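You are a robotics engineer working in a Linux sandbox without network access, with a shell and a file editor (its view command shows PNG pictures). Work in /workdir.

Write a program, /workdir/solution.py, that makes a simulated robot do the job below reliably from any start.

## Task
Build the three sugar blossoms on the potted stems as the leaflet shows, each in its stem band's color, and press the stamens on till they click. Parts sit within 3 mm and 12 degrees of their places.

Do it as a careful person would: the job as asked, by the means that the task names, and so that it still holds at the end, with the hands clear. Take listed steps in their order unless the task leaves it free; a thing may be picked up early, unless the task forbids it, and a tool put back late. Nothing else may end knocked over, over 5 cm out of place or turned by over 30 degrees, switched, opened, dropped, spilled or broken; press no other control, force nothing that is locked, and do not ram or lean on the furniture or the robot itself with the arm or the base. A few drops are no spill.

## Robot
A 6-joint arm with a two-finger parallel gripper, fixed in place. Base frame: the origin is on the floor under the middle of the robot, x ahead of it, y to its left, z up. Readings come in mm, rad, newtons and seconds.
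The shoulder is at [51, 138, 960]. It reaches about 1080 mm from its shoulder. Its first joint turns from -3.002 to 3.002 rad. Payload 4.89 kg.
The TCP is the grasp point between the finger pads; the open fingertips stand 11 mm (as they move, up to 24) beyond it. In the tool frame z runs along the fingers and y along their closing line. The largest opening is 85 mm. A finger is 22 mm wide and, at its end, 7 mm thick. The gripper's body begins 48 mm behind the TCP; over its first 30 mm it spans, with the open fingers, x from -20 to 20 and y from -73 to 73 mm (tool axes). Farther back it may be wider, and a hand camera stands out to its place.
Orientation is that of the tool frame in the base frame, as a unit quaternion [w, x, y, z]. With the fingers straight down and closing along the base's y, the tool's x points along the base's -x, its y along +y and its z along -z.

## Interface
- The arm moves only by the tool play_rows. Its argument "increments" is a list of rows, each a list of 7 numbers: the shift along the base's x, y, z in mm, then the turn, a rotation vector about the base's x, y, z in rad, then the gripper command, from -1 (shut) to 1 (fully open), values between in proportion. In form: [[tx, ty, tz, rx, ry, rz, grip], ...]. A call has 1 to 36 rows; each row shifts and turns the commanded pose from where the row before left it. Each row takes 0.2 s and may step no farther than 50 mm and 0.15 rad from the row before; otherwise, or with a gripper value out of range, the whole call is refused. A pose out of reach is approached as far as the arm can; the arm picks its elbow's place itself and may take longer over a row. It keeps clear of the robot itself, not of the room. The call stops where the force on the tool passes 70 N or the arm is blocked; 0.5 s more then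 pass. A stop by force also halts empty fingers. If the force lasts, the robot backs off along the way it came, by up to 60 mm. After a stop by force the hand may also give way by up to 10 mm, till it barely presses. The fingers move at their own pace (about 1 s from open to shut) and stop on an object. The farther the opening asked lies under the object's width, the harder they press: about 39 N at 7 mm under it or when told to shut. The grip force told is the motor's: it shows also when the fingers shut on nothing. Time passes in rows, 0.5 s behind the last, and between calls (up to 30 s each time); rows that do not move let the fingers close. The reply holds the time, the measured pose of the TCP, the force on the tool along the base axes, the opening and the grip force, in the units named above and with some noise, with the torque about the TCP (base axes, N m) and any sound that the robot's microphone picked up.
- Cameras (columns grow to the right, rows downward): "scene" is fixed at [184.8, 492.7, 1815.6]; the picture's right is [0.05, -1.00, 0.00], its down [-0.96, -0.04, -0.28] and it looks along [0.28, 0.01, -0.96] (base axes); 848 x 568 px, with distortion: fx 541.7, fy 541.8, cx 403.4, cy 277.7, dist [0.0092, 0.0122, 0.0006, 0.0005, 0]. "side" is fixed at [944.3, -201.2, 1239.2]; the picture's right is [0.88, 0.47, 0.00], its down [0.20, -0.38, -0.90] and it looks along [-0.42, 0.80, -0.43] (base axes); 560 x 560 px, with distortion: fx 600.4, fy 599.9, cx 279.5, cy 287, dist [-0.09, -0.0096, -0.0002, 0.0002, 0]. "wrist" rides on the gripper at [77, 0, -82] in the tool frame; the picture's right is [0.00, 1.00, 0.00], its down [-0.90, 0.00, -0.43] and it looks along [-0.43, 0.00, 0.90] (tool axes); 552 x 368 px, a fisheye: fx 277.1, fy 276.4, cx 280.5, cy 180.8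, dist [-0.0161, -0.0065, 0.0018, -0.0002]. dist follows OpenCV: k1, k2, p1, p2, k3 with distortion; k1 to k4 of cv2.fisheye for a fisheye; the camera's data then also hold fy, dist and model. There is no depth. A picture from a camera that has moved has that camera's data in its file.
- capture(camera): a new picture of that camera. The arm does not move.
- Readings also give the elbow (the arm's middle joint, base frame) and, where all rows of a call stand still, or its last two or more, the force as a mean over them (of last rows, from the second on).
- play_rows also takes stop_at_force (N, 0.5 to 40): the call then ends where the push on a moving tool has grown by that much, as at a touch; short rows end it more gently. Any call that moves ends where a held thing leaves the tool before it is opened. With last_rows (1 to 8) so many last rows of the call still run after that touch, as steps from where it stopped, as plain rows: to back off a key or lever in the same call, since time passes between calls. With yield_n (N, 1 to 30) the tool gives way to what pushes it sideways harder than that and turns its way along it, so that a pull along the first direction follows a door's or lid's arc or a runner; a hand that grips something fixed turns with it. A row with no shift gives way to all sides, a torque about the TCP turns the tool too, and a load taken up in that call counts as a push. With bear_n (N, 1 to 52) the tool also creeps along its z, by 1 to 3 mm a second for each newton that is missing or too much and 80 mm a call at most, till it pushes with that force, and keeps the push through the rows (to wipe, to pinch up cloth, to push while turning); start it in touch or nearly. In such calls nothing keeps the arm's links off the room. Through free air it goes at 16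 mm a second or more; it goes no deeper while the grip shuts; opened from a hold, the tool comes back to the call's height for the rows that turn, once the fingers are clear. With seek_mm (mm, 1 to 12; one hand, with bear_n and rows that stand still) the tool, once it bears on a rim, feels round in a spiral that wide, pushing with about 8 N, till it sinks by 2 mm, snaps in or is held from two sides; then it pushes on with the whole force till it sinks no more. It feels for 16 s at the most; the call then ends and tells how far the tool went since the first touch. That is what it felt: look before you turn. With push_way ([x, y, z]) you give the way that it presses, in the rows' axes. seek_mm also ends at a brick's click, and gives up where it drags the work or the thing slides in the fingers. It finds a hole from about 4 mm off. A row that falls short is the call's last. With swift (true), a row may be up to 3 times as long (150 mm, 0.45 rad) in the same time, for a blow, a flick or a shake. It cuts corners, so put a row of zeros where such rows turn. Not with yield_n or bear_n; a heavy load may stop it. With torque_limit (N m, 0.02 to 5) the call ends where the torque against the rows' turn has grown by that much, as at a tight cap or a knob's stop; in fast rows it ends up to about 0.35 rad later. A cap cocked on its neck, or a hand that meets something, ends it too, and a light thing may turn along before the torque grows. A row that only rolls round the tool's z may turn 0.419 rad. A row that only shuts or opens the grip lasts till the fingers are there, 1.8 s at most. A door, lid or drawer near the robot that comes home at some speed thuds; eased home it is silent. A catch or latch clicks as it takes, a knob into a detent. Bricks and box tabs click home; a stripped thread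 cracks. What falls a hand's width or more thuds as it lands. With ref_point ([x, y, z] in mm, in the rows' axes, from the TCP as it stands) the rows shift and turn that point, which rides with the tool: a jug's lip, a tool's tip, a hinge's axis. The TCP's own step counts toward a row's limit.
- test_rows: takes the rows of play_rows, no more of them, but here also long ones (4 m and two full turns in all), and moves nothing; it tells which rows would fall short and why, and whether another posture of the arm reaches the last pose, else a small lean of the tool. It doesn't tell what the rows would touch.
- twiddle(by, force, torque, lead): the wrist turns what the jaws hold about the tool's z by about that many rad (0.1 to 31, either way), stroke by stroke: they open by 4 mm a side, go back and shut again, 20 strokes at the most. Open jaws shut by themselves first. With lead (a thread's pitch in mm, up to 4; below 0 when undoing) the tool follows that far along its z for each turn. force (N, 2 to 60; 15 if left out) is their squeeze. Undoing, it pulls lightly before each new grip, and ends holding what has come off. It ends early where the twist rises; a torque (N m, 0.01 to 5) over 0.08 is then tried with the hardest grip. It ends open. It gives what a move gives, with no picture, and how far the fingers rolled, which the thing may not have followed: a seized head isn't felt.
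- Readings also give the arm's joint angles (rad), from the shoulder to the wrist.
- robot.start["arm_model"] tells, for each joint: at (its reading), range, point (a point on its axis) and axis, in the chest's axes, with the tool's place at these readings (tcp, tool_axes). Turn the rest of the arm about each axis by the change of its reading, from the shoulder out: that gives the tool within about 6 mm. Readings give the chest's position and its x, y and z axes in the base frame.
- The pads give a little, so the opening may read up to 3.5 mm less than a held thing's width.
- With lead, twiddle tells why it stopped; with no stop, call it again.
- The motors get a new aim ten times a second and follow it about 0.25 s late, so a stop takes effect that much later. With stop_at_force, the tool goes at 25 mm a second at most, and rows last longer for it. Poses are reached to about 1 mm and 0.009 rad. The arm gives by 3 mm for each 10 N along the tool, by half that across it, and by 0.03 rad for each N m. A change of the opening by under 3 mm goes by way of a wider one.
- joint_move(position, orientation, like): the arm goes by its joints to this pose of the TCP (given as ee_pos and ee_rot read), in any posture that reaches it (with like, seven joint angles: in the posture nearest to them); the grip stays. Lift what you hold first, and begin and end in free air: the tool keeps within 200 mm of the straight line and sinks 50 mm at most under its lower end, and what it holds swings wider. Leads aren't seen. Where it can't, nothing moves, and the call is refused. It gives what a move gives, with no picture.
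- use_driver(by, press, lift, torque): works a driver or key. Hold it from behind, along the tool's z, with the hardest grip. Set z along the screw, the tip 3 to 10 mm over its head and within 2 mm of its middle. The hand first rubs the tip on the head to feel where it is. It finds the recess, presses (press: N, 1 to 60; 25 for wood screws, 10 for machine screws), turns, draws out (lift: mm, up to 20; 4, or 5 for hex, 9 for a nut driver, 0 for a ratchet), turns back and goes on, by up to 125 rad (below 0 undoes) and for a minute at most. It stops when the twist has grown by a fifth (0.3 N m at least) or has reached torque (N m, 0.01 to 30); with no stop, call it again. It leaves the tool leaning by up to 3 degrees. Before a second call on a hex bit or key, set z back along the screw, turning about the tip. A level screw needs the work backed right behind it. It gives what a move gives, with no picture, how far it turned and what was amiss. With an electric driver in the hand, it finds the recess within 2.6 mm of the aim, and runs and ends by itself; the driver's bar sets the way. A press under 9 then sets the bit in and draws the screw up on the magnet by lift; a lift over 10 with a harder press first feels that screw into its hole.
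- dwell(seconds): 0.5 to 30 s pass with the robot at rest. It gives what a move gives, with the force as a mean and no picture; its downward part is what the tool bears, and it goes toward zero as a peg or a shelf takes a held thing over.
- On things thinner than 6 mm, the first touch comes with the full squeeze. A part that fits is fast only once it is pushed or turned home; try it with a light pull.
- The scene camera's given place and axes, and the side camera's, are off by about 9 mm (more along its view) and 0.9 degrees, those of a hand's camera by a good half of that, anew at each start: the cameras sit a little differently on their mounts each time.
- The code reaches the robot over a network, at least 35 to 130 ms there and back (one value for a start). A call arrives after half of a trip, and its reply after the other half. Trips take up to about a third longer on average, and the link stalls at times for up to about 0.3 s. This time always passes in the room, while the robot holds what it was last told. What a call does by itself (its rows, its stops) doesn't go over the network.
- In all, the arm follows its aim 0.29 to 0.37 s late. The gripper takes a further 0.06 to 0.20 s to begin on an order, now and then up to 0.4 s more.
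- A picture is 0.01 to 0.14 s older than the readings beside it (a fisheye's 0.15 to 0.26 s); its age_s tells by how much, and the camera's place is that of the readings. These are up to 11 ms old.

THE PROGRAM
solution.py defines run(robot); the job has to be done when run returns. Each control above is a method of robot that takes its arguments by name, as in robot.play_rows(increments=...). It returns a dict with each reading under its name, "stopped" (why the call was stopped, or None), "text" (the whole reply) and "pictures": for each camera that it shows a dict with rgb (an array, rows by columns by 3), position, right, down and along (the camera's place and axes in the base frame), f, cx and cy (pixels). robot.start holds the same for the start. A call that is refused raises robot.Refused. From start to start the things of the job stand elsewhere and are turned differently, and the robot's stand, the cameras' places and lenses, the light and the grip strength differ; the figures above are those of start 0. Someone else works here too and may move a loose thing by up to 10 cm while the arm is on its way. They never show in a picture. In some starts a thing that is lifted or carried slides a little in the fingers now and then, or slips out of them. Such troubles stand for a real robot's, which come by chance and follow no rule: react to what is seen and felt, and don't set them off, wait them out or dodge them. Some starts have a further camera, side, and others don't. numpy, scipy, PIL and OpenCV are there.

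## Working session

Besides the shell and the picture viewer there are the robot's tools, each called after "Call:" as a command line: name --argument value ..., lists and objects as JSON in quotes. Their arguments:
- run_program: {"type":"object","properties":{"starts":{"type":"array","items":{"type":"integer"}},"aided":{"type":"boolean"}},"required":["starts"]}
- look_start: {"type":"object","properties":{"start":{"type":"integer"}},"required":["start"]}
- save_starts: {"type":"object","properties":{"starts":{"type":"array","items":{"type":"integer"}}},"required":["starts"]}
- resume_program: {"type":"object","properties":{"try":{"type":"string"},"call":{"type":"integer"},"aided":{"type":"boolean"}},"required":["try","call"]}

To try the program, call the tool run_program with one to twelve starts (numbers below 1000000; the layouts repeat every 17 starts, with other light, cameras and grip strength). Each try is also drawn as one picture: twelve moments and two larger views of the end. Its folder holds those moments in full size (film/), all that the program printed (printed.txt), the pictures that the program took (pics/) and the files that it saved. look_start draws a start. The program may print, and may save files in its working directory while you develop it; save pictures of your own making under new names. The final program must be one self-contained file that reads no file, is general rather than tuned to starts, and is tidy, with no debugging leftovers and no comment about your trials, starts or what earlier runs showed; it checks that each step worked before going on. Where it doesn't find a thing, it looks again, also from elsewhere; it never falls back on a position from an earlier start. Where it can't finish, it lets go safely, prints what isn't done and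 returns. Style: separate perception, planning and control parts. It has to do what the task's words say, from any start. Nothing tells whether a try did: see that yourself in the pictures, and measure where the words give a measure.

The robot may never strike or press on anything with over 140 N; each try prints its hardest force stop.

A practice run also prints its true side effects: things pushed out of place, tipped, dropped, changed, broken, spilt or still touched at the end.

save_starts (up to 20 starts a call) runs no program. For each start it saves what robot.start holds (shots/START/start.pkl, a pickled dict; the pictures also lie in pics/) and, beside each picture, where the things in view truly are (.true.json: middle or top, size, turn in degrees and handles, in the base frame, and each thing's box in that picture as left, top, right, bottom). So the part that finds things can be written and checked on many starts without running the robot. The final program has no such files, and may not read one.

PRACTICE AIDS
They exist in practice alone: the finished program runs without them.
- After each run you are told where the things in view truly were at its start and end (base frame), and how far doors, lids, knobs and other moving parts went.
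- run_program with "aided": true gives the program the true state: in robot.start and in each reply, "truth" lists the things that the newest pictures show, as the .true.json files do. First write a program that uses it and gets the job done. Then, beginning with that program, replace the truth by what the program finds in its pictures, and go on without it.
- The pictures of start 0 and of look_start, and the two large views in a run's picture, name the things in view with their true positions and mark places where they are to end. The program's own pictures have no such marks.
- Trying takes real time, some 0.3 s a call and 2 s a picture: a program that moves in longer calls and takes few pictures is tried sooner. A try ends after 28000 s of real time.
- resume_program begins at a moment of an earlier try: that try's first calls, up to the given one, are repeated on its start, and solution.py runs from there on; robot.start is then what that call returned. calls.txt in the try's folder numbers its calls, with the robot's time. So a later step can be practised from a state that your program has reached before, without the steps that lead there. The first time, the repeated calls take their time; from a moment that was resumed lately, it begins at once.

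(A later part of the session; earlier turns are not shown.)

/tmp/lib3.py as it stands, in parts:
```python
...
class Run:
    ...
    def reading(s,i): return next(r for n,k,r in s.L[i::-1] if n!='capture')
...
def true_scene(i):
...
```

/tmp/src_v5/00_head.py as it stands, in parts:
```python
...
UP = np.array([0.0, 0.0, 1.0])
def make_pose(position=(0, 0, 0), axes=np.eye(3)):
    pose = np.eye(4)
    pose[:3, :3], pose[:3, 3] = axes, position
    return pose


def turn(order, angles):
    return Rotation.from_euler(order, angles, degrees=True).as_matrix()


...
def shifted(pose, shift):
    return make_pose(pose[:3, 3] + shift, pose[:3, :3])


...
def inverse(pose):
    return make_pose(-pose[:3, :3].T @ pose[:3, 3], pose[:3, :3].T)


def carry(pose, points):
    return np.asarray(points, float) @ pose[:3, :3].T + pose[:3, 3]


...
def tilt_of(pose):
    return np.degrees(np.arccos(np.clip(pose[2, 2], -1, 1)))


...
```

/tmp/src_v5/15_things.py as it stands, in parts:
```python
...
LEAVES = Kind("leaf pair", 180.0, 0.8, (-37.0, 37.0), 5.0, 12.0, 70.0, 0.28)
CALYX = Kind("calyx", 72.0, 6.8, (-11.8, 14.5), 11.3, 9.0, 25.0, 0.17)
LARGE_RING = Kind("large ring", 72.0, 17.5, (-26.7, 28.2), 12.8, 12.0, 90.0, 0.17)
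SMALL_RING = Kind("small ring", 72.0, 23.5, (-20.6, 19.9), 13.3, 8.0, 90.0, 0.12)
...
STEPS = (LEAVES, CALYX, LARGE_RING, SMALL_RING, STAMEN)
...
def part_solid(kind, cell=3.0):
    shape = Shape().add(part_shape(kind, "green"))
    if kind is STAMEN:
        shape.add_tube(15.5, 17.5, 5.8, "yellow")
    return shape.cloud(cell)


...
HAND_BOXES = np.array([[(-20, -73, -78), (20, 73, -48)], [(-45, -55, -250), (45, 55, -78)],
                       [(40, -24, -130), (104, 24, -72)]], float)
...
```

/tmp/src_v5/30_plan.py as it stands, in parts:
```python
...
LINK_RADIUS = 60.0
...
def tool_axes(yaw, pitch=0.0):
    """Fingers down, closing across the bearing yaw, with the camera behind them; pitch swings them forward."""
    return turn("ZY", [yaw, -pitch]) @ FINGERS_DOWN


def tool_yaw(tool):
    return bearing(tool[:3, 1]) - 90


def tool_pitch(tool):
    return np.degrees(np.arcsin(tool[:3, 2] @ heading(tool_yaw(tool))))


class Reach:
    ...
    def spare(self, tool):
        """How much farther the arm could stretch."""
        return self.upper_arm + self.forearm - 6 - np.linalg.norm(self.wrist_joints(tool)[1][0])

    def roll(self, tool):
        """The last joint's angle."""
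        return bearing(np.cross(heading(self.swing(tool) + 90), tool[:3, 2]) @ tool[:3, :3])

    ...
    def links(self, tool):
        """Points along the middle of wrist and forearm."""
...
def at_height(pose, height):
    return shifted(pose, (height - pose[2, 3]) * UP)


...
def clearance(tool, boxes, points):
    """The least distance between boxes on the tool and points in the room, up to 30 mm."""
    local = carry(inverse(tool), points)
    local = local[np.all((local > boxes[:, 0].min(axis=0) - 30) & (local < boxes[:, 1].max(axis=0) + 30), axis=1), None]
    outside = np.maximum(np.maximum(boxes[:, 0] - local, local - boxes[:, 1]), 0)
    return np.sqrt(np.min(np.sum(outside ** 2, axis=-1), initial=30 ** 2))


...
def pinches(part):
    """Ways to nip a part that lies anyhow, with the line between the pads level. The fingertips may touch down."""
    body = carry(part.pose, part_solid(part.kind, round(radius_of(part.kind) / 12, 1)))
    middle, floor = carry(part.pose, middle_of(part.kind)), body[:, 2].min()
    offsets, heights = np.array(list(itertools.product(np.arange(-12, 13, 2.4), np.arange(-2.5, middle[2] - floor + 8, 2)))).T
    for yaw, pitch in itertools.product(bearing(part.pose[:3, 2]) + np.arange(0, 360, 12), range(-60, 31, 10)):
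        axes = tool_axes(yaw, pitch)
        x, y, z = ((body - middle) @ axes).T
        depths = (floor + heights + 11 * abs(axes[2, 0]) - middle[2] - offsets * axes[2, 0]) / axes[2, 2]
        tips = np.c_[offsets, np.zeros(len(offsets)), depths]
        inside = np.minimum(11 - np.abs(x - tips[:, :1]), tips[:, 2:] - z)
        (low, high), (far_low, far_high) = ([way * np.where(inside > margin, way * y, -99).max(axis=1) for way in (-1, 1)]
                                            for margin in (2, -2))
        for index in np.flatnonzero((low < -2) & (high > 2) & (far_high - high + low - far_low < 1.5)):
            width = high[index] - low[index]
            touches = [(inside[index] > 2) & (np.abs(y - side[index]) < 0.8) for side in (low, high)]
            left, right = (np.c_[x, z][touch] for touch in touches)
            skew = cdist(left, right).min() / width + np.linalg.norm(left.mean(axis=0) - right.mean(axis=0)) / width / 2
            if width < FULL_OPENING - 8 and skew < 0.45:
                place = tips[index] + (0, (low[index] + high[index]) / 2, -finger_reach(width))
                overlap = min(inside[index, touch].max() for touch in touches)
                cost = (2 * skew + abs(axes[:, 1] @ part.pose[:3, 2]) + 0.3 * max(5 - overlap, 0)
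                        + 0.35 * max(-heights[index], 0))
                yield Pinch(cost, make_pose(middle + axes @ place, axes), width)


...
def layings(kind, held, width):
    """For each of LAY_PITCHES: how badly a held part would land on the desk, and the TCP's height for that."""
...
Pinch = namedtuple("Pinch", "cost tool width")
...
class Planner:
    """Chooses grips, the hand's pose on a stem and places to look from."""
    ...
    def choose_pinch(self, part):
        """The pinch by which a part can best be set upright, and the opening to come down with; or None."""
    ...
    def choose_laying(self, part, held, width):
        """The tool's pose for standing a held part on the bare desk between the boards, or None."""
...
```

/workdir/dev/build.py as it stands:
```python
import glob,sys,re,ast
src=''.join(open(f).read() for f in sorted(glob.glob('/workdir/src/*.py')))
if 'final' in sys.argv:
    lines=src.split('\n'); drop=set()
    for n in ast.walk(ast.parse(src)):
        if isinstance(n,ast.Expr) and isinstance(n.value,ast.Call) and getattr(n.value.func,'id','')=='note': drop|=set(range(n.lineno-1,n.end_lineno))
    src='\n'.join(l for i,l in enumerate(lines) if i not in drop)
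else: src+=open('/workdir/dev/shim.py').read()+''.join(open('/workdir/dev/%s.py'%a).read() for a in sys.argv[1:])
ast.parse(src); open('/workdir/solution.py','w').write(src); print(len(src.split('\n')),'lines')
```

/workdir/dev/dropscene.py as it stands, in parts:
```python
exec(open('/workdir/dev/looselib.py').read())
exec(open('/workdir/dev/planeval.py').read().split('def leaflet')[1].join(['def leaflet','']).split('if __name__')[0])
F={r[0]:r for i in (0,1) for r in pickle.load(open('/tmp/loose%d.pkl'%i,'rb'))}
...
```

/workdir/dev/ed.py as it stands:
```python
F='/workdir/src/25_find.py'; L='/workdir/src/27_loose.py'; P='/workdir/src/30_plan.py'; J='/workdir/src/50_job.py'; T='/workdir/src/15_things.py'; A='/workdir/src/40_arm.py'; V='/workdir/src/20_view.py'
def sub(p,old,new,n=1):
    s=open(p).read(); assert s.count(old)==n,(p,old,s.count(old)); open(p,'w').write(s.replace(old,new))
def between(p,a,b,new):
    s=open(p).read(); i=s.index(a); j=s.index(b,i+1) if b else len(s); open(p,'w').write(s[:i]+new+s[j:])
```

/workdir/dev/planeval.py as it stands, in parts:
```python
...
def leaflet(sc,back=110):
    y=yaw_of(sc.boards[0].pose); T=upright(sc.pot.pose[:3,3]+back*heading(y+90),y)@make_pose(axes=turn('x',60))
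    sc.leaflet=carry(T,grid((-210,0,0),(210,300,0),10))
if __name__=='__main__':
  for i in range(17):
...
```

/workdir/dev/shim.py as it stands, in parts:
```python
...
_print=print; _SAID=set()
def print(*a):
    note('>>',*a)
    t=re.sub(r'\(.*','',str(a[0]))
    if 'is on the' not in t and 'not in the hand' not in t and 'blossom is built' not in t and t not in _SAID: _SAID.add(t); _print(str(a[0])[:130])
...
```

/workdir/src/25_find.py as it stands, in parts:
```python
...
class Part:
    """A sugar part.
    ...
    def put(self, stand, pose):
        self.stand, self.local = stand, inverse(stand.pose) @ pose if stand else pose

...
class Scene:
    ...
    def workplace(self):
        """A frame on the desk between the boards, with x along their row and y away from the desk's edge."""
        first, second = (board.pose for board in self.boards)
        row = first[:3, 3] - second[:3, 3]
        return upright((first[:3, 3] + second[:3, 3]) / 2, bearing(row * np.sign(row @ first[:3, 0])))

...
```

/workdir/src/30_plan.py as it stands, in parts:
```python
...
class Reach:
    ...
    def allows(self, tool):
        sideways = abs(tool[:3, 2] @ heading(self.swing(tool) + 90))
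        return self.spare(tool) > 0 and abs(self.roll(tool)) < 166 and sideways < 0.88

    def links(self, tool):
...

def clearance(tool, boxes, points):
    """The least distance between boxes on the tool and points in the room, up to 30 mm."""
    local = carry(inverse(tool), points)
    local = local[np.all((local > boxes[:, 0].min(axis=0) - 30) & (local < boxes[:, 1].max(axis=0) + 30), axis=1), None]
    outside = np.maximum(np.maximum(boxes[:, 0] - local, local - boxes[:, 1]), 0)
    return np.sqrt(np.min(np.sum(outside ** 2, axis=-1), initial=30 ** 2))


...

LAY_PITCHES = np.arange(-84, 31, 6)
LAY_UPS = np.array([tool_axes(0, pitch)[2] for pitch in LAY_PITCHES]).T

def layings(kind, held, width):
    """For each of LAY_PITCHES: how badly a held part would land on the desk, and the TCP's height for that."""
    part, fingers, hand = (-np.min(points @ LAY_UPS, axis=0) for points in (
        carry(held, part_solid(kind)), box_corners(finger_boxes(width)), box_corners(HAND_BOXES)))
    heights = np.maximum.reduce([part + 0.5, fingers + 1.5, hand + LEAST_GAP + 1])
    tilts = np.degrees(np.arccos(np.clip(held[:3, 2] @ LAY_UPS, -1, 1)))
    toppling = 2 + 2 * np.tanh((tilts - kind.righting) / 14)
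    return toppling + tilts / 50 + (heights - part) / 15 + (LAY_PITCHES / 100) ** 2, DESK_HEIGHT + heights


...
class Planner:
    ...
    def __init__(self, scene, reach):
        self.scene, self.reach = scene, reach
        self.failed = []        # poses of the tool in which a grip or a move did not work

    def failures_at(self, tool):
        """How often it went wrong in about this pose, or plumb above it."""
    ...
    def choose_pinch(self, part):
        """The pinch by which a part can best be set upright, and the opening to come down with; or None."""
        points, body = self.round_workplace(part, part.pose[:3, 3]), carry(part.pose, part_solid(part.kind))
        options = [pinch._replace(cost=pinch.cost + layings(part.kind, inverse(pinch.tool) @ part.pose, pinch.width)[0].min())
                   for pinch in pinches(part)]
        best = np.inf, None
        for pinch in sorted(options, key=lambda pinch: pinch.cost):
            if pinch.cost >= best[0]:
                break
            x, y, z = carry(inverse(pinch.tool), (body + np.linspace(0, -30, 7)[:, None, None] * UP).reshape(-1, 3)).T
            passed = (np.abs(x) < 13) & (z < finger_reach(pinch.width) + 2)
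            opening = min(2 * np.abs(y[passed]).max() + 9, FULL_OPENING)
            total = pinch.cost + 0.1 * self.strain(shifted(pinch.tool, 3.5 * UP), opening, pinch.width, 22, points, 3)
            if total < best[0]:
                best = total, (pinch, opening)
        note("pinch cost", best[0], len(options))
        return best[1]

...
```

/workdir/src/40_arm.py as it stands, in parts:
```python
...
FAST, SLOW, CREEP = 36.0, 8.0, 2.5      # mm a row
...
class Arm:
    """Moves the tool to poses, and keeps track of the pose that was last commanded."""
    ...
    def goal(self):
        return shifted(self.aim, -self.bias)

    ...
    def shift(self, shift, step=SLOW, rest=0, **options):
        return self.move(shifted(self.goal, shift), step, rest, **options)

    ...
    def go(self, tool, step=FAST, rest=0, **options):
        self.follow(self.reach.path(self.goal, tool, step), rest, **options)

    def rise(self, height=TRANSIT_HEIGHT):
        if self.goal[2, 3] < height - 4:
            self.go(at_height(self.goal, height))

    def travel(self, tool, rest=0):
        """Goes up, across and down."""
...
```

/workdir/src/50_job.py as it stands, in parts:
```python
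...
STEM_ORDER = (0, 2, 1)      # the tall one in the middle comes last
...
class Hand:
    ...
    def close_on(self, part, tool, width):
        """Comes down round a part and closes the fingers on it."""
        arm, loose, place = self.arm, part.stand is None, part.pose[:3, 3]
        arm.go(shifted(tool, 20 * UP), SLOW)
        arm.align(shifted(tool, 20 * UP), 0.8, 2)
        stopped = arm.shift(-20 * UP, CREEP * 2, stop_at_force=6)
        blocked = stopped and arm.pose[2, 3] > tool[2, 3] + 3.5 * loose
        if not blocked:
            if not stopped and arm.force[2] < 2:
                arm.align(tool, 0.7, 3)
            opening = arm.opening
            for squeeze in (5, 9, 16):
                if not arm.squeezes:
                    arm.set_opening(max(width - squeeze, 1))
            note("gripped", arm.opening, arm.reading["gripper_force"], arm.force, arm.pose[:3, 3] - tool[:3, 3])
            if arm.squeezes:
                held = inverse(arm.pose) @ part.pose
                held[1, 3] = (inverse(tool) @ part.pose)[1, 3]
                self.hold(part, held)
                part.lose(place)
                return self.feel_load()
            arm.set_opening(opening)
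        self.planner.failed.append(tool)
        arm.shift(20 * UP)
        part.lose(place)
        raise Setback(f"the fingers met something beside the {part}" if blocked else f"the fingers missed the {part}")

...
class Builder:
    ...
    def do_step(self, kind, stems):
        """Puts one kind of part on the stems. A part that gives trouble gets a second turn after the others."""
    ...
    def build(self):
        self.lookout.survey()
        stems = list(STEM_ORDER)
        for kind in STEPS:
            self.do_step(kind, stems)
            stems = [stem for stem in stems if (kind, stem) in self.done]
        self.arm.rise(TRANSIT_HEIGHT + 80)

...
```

View /tmp/s.png

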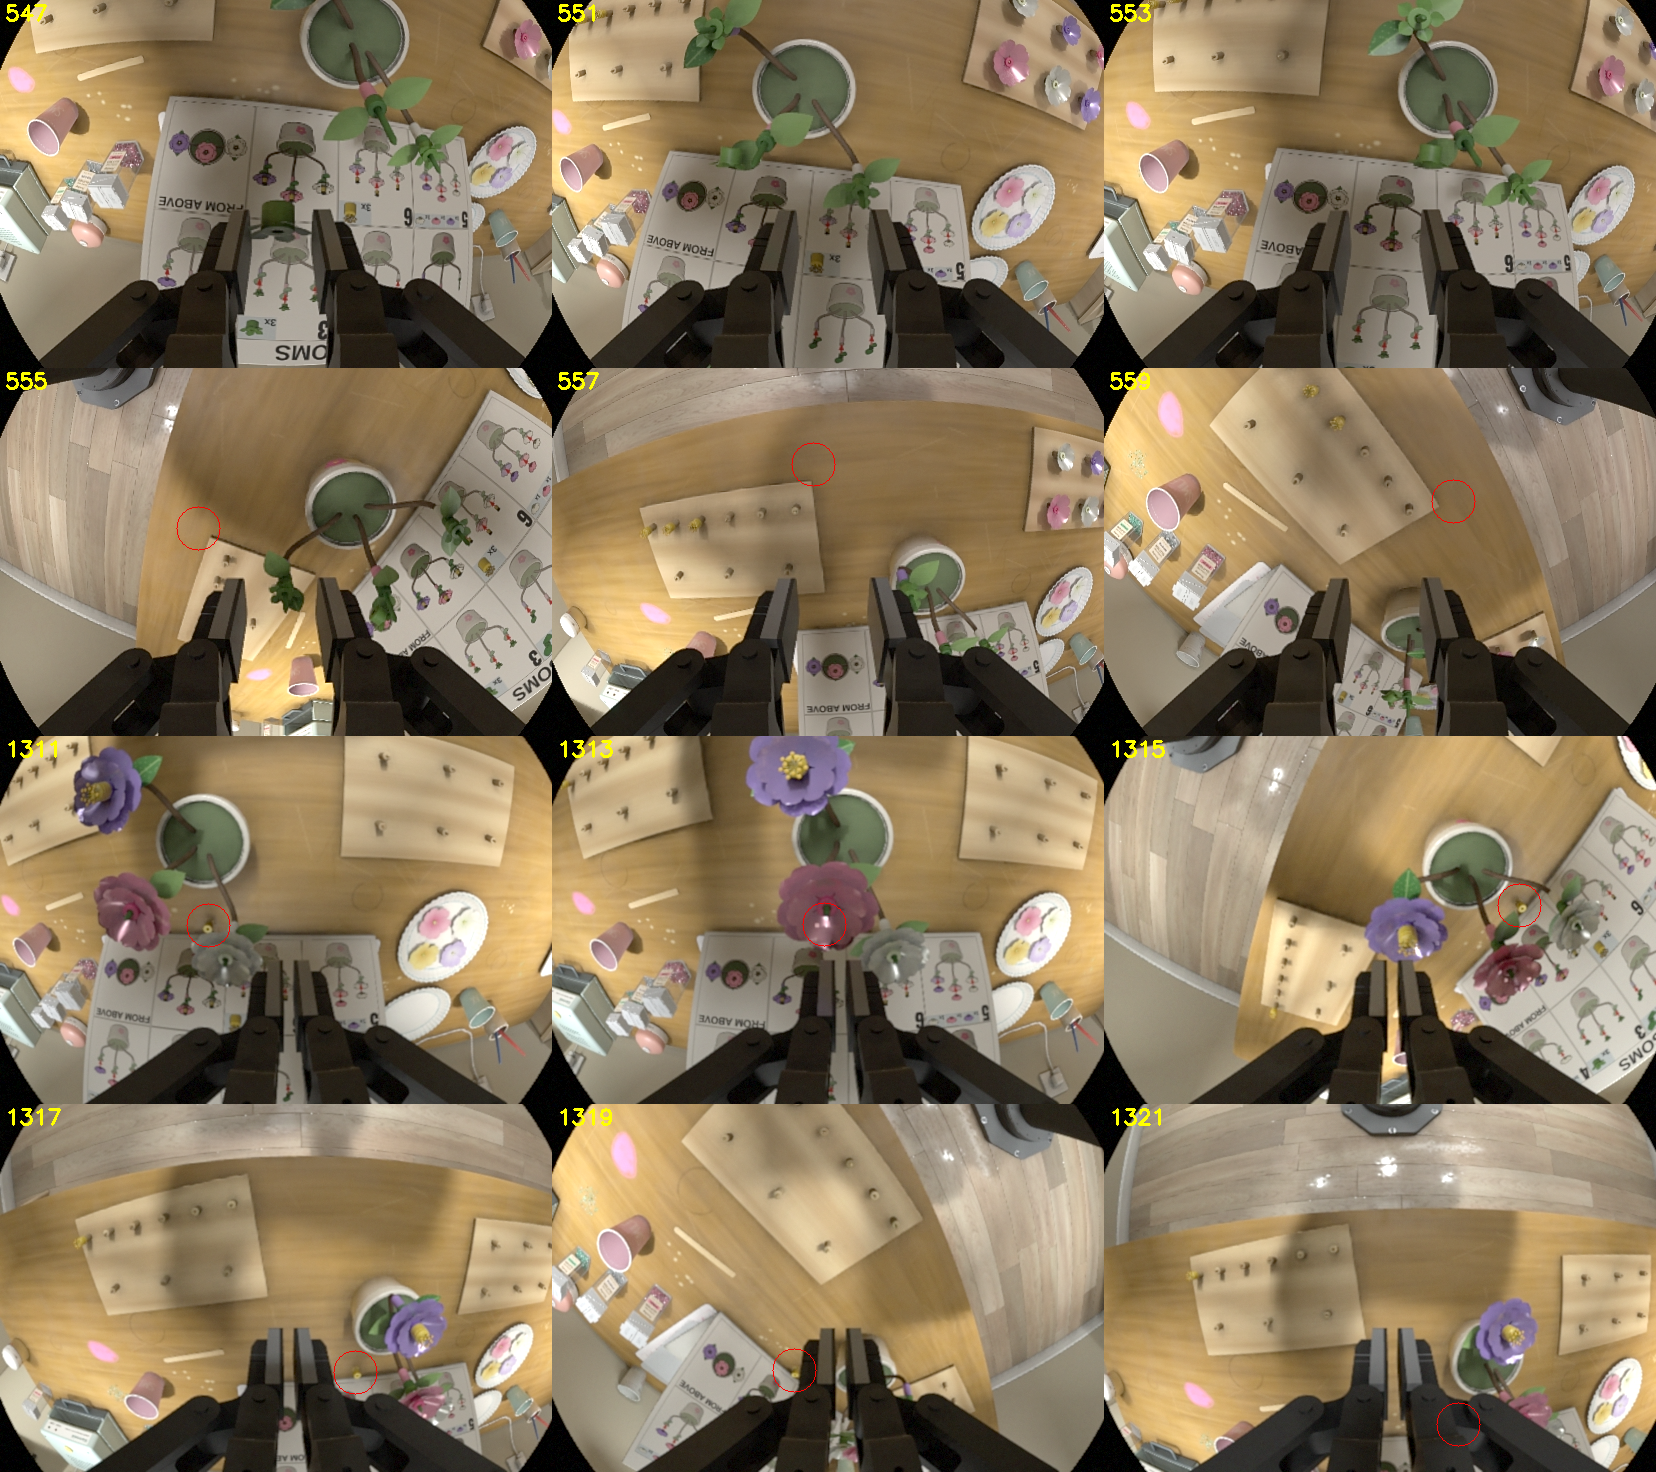

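```bash
cd /workdir; cat > /tmp/e.py <<'EOF'
exec(open('/workdir/dev/ed.py').read())
sub(P,'''        return self.spare(tool) > 0 and abs(self.roll(tool)) < 166 and sideways < 0.88
''','''        if self.spare(tool) <= 0 or abs(self.roll(tool)) >= 166 or sideways >= 0.85:
            return False
        forearm = np.linspace(*self.links(tool)[[0, 6]], 20)
        return clearance(tool, HAND_BOXES, forearm, 100) > LINK_RADIUS + 12
''')
sub(P,'''def clearance(tool, boxes, points):
    """The least distance between boxes on the tool and points in the room, up to 30 mm."""
    local = carry(inverse(tool), points)
    local = local[np.all((local > boxes[:, 0].min(axis=0) - 30) & (local < boxes[:, 1].max(axis=0) + 30), axis=1), None]
    outside = np.maximum(np.maximum(boxes[:, 0] - local, local - boxes[:, 1]), 0)
    return np.sqrt(np.min(np.sum(outside ** 2, axis=-1), initial=30 ** 2))
''','''def clearance(tool, boxes, points, most=30):
    """The least distance between boxes on the tool and points in the room, or most if that is less."""
    local = carry(inverse(tool), points)
    local = local[np.all((local > boxes[:, 0].min(axis=0) - most) & (local < boxes[:, 1].max(axis=0) + most), axis=1), None]
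    outside = np.maximum(np.maximum(boxes[:, 0] - local, local - boxes[:, 1]), 0)
    return np.sqrt(np.min(np.sum(outside ** 2, axis=-1), initial=most ** 2))
''')
sub(P,'''    toppling = 2 + 2 * np.tanh((tilts - kind.righting) / 14)
''','''    toppling = 3 + 2 * np.tanh((tilts - kind.righting) / 14) + np.tanh((tilts - OVERTURNING) / 7)
''')
sub(P,'''LAY_PITCHES = np.arange(-84, 31, 6)
''','''OVERTURNING = 98.0      # the tilt from which any part comes to lie upside down
LAY_PITCHES = np.arange(-84, 31, 6)
''')
sub(P,'''        self.failed = []        # poses of the tool in which a grip or a move did not work
''','''        self.failed = []        # poses of the tool in which a grip or a move did not work
        self.missed = []        # (part, width) of each grip that did not take
''')
sub(P,'''        options = [pinch._replace(cost=pinch.cost + layings(part.kind, inverse(pinch.tool) @ part.pose, pinch.width)[0].min())
                   for pinch in pinches(part)]
''','''        options = []
        for cost, tool, width in pinches(part):
            misses = sum(other is part and abs(tried - width) < 3 for other, tried in self.missed)
            options.append(Pinch(cost + misses + layings(part.kind, inverse(tool) @ part.pose, width)[0].min(), tool, width))
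''')
sub(J,'''        self.planner.failed.append(tool)
        arm.shift(20 * UP)''','''        self.planner.failed.append(tool)
        self.planner.missed.append((part, width))
        arm.shift(20 * UP)''')
sub(J,'''        stems = list(STEM_ORDER)
        for kind in STEPS:
            self.do_step(kind, stems)
            stems = [stem for stem in stems if (kind, stem) in self.done]
''','''        for _ in range(2):      # the second pass takes up what the first had to leave
            stems = list(STEM_ORDER)
            for kind in STEPS:
                self.do_step(kind, stems)
                stems = [stem for stem in stems if (kind, stem) in self.done]
''')
sub(A,'''        if self.goal[2, 3] < height - 4:
            self.go(at_height(self.goal, height))
''','''        """Goes straight up; where the wrist is folded too far for that, it rights the hand on the way."""
        if self.goal[2, 3] < height - 4:
            try:
                self.go(at_height(self.goal, height))
            except Hindered:
                if "out of reach" not in self.reading["text"]:
                    raise
                self.go(make_pose((*self.goal[:2, 3], height + 50), tool_axes(tool_yaw(self.goal))), SLOW)
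''')
EOF
python /tmp/e.py; cat > /tmp/a.py <<'EOF'
exec(open('/workdir/dev/planeval.py').read().split("if __name__")[0])
note=lambda *a:None
for st in (13,4):
  sc,R=true_scene(st); leaflet(sc); P=Planner(sc,R); W=sc.workplace()
  for kind,col in ((SMALL_RING,'pink'),(LARGE_RING,'pink'),(CALYX,'green'),(LEAVES,'green')):
    part=Part(kind,col,None,None); pose=make_pose(axes=turn('ZX',[20,180])); pose=shifted(pose,carry(W,(60,-30,0))-[0,0,carry(pose,part_solid(kind))[:,2].min()])
    part.put(None,pose); sc.parts.append(part); P.missed=[]
    for k in range(3):
        t=time.time(); (pin,op)=P.choose_pinch(part); held=inverse(pin.tool)@pose; tl=P.choose_laying(part,held,pin.width)
        print(st,kind.name,'w%.0f pitch %.0f cost %.2f'%(pin.width,tool_pitch(pin.tool),pin.cost),'lay p%.0f t%.0f drop %.1f'%(tool_pitch(tl),tilt_of(tl@held),carry(tl@held,part_solid(kind))[:,2].min()-750),'%.1fs'%(time.time()-t)); P.missed.append((part,pin.width))
    sc.parts.remove(part)
EOF
python /tmp/a.py
```

```text
13 small ring w10 pitch 20 cost 4.62 lay p-72 t88 drop 0.5 0.8s
13 small ring w41 pitch 30 cost 4.88 lay p-72 t78 drop 6.4 1.0s
13 small ring w10 pitch 20 cost 5.62 lay p-72 t88 drop 0.5 0.8s
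13 large ring w56 pitch 20 cost 5.80 lay p-72 t88 drop 0.5 0.8s
13 large ring w48 pitch -60 cost 5.80 lay p30 t90 drop 0.5 1.1s
13 large ring w56 pitch 20 cost 6.80 lay p-72 t88 drop 0.5 0.8s
13 calyx w14 pitch 30 cost 6.38 lay p-66 t84 drop 0.5 1.8s
13 calyx w14 pitch 30 cost 7.38 lay p-66 t84 drop 0.5 1.8s
13 calyx w19 pitch -60 cost 7.89 lay p30 t90 drop 0.5 1.6s
13 leaf pair w21 pitch 30 cost 5.32 lay p-78 t72 drop 0.5 0.3s
13 leaf pair w11 pitch 30 cost 5.62 lay p-78 t72 drop 5.8 0.4s
13 leaf pair w21 pitch 30 cost 6.32 lay p-78 t72 drop 0.5 0.3s
4 small ring w10 pitch 20 cost 4.62 lay p-78 t82 drop 8.9 0.7s
4 small ring w41 pitch 30 cost 4.88 lay p-72 t78 drop 6.4 1.0s
4 small ring w10 pitch 20 cost 5.62 lay p-78 t82 drop 8.9 0.7s
4 large ring w56 pitch 20 cost 5.80 lay p-72 t88 drop 0.5 0.9s
4 large ring w48 pitch -60 cost 5.80 lay p30 t90 drop 0.5 0.6s
4 large ring w56 pitch 20 cost 6.80 lay p-72 t88 drop 0.5 0.8s
4 calyx w14 pitch 30 cost 6.38 lay p-66 t84 drop 0.5 1.8s
4 calyx w14 pitch 30 cost 7.38 lay p-66 t84 drop 0.5 1.8s
4 calyx w19 pitch -60 cost 7.89 lay p30 t90 drop 0.5 1.1s
4 leaf pair w21 pitch 30 cost 5.32 lay p-78 t72 drop 0.5 0.4s
4 leaf pair w10 pitch 30 cost 5.25 lay p-78 t72 drop 2.5 0.4s
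4 leaf pair w21 pitch 30 cost 6.32 lay p-78 t72 drop 0.5 0.4s
```

```bash
cd /workdir; sed -i 's/+ 0.3 \* max(5 - overlap, 0)/+ 0.5 * max(5 - overlap, 0)/' src/30_plan.py; python /tmp/a.py | awk 'NR%3==1'; python dev/planeval.py | cut -c1-200; cat > dev/x_rise.py <<'EOF'
def run(robot):
    arm=Arm(robot); arm.rise(1056); _print(arm.reading['text'][:300]); arm.travel(make_pose((500,500,1020),tool_axes(45,10))); _print(arm.reading['text'][:300])
EOF
python dev/build.py x_rise
```

```text
13 small ring w10 pitch 20 cost 5.13 lay p-72 t88 drop 0.5 0.7s
13 large ring w56 pitch 20 cost 6.37 lay p-72 t88 drop 0.5 0.7s
13 calyx w14 pitch 20 cost 6.45 lay p-72 t88 drop 0.5 1.2s
13 leaf pair w21 pitch 30 cost 5.91 lay p-78 t72 drop 0.5 0.3s
4 small ring w10 pitch 20 cost 5.10 lay p-78 t82 drop 8.8 0.7s
4 large ring w56 pitch 20 cost 6.37 lay p-72 t88 drop 0.5 1.1s
4 calyx w14 pitch 20 cost 6.45 lay p-72 t88 drop 0.5 1.4s
4 leaf pair w21 pitch 30 cost 5.91 lay p-78 t72 drop 0.5 0.5s
0 7s 
1 6s 
2 6s 
3 7s la0:p6 c0
4 7s la1:p-6 c0
5 7s le0:p-12 c15 l7 | le2:p6 c3 | le1:p6 c3 | ca0:p18 c3 | ca1:p6 c1 | la0:p18 c3 | la2:p12 c1 | la1:p6 c0 | sm0:p18 c4 r7 | sm1:p6 c1 r5 | st0:p12 c5 r4 | st1:p6 c2 r3
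6 7s le2:p12 c10 r13 | ca2:p12 c2 | ca1:p6 c2 | la0:p24 c4 | la2:p12 c1 | sm2:p12 c2 r6 | sm1:p6 c1 r5 | st2:p12 c3 r4
7 6s le0:p6 c2 | ca0:p12 c2 | la0:p18 c2 | la2:p6 c1 | sm0:p6 c1 r5 | st0:p6 c2 r3
8 6s le1:p-0 c3
9 6s 
10 7s 
11 7s 
12 8s le2:p18 c14 r13 | ca2:p12 c2 | la0:p6 c0 | la2:p12 c1 | sm2:p12 c2 r6 | st2:p12 c3 r4
13 7s le2:p-12 c8 | ca2:p12 c2 | ca1:p6 c1 | la0:p18 c2 | la2:p12 c1 | la1:p6 c0 | sm2:p12 c2 r6 | st2:p12 c3 r3
14 5s le0:p12 c6 | ca0:p12 c2 | la0:p12 c1 | sm0:p12 c2 r6 | st0:p12 c3 r4
15 5s le0:p6 c2 | ca0:p6 c1 | la0:p6 c0 | sm0:p6 c1 r5 | st0:p6 c2 r3
16 6s 
2187 lines
```

Call:
resume_program --try "022_start15" --call 659 --aided true

```text
start 15: the program ran to its end; ended at 1524 s after 3 calls; force stops 0; side effects: none; picture: runs/023_start15/film.png
truly, at the start (base frame, mm): potted stems middle [566.0, 654.0, 851.0], turned 19.0 degrees; leaf pair middle [630.0, 471.0, 778.0], turned -42.0 degrees; calyx middle [558.0, 425.0, 781.0], turned -42.0 degrees; large petal ring middle [376.0, 821.0, 782.0], turned -47.0 degrees; small petal ring middle [374.0, 697.0, 782.0], turned -47.0 degrees; leaf pair middle [697.0, 411.0, 778.0], turned -42.0 degrees; calyx middle [592.0, 395.0, 781.0], turned -42.0 degrees; large petal ring middle [437.0, 755.0, 782.0], turned -47.0 degrees; small petal ring middle [252.0, 828.0, 782.0], turned -47.0 degrees; leaf pair middle [764.0, 351.0, 778.0], turned -42.0 degrees; calyx middle [625.0, 365.0, 781.0], turned -42.0 degrees; large petal ring middle [314.0, 887.0, 782.0], turned -47.0 degrees; small petal ring middle [313.0, 762.0, 782.0], turned -47.0 degrees; stamen middle [658.0, 334.0, 784.0], turned 138.0 degrees; stamen middle [691.0, 304.0, 784.0], turned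 138.0 degrees; stamen middle [725.0, 274.0, 784.0], turned 138.0 degrees
truly, at the end (base frame, mm): potted stems middle [566.0, 654.0, 851.0], turned 19.0 degrees; leaf pair middle [638.0, 675.0, 898.0], turned 19.0 degrees; calyx middle [638.0, 677.0, 907.0], turned 20.0 degrees; large petal ring middle [382.0, 761.0, 766.0], turned -61.0 degrees; small petal ring middle [374.0, 697.0, 782.0], turned -47.0 degrees; leaf pair middle [495.0, 625.0, 888.0], turned 19.0 degrees; calyx middle [497.0, 624.0, 897.0], turned -126.0 degrees; large petal ring middle [476.0, 530.0, 757.0], turned 148.0 degrees; small petal ring middle [252.0, 828.0, 782.0], turned -47.0 degrees; leaf pair middle [560.0, 669.0, 918.0], turned 19.0 degrees; calyx middle [559.0, 670.0, 927.0], turned 19.0 degrees; large petal ring middle [639.0, 676.0, 919.0], turned -53.0 degrees; small petal ring middle [313.0, 763.0, 782.0], turned -47.0 degrees; stamen middle [658.0, 334.0, 784.0], turned 138.0 degrees; stamen middle [691.0, 304.0, 784.0], turned 138.0 degrees; stamen middle [725.0, 274.0, 784.0], turned 138.0 degrees
time_s: 1520.3
ee_pos: [484.1, 530.1, 1105.6]
ee_rot: [0.0, 0.982, -0.19, 0.0]
wrist_force: [0.1, 0.7, -0.5]
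moment: [0.02, -0.03, 0.01]
grip_width: 69.1
gripper_force: 0.0
joint angles: [0.698, 0.421, 0.0, 1.152, 1.573, 1.571, -2.061]
elbow: [189.0, 115.6, 1346.6]
joints allow a turn about the tool
time_s: 1524.4
ee_pos: [500.5, 500.9, 1020.2]
ee_rot: [0.083, -0.379, 0.921, 0.033]
wrist_force: [-0.4, 0.5, -0.4]
moment: [-0.05, 0.0, 0.01]
grip_width: 69.1
gripper_force: 0.1
joint angles: [0.639, 0.332, 0.0, 1.553, 2.063, 1.546, -0.141]
elbow: [165.9, 90.0, 1358.4]
joints allow a turn about the
```

```bash
cd /workdir; sed -i 's/+ 0.5 \* max(5 - overlap, 0)/+ 0.3 * max(5 - overlap, 0)/' src/30_plan.py; grep -n "5 - overlap" src/30_plan.py; python dev/build.py; rm -rf /tmp/src_v6; cp -r src /tmp/src_v6; cat dev/final_err.py; cat dev/spins.py
```

```text
170:                cost = (2 * skew + abs(axes[:, 1] @ part.pose[:3, 2]) + 0.3 * max(5 - overlap, 0)
2185 lines
exec(open('/workdir/dev/lib.py').read())
# paste-free check of the end state of aided runs: newest truth of everything near the stems
for name in sys.argv[1:]:
    R=Run(name); seen={}
    for i in R.captures():
        T=R.truth(i); p=[t for t in T if t['name']=='potted stems']
        if not p: continue
        P=upright((*p[0]['centre'][:2],750),p[0]['yaw'])
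        for t in T:
            k=KINDS.get(t['name'])
            for s in range(3) if k else ():
                c=carry(P,COLLARS[s]+(0,0,k.seat+CENTRE[k][2]))
                if np.linalg.norm((t['centre']-c)[:2])<9 and abs(t['centre'][2]-c[2])<8: seen[s,k.name]=(t['centre'][2]-c[2],wrap(t['yaw']-p[0]['yaw'],k.period)*(k is not STAMEN))
    a=np.abs(list(seen.values())); print(name,len(seen),'max dz %.1f max spin %.0f'%tuple(a.max(0)))
exec(open('/workdir/dev/lib.py').read())
# spin errors of the parts on the stems over an aided run, from the truth
for name in sys.argv[1:]:
    R=Run(name); hist={}; pot=None
    for i in R.captures():
        T=R.truth(i); p=[t for t in T if t['name']=='potted stems']
        if not p: continue
        pot=p[0]; P=upright((*pot['centre'][:2],750),pot['yaw'])
        for t in T:
            k=KINDS.get(t['name'])
            if k is None or k is STAMEN: continue
            for s in range(3):
                c=carry(P,COLLARS[s]+(0,0,k.seat+CENTRE[k][2]))
                if np.linalg.norm((t['centre']-c)[:2])<9 and abs(t['centre'][2]-c[2])<4: hist.setdefault((s,k.name),[]).append((i,wrap(t['yaw']-pot['yaw'],k.period)))
    out=[]
    for key,h in hist.items():
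        ch=[h[0]]
        for i,e in h:
            if abs(e-ch[-1][1])>3: ch.append((i,e))
        if len(ch)>1 or abs(h[-1][1])>4: out.append('%d %s: %s'%(*key,' '.join('%d@%d'%(e,i) for i,e in ch)))
    print(name,len(hist),' | '.join(out))
```

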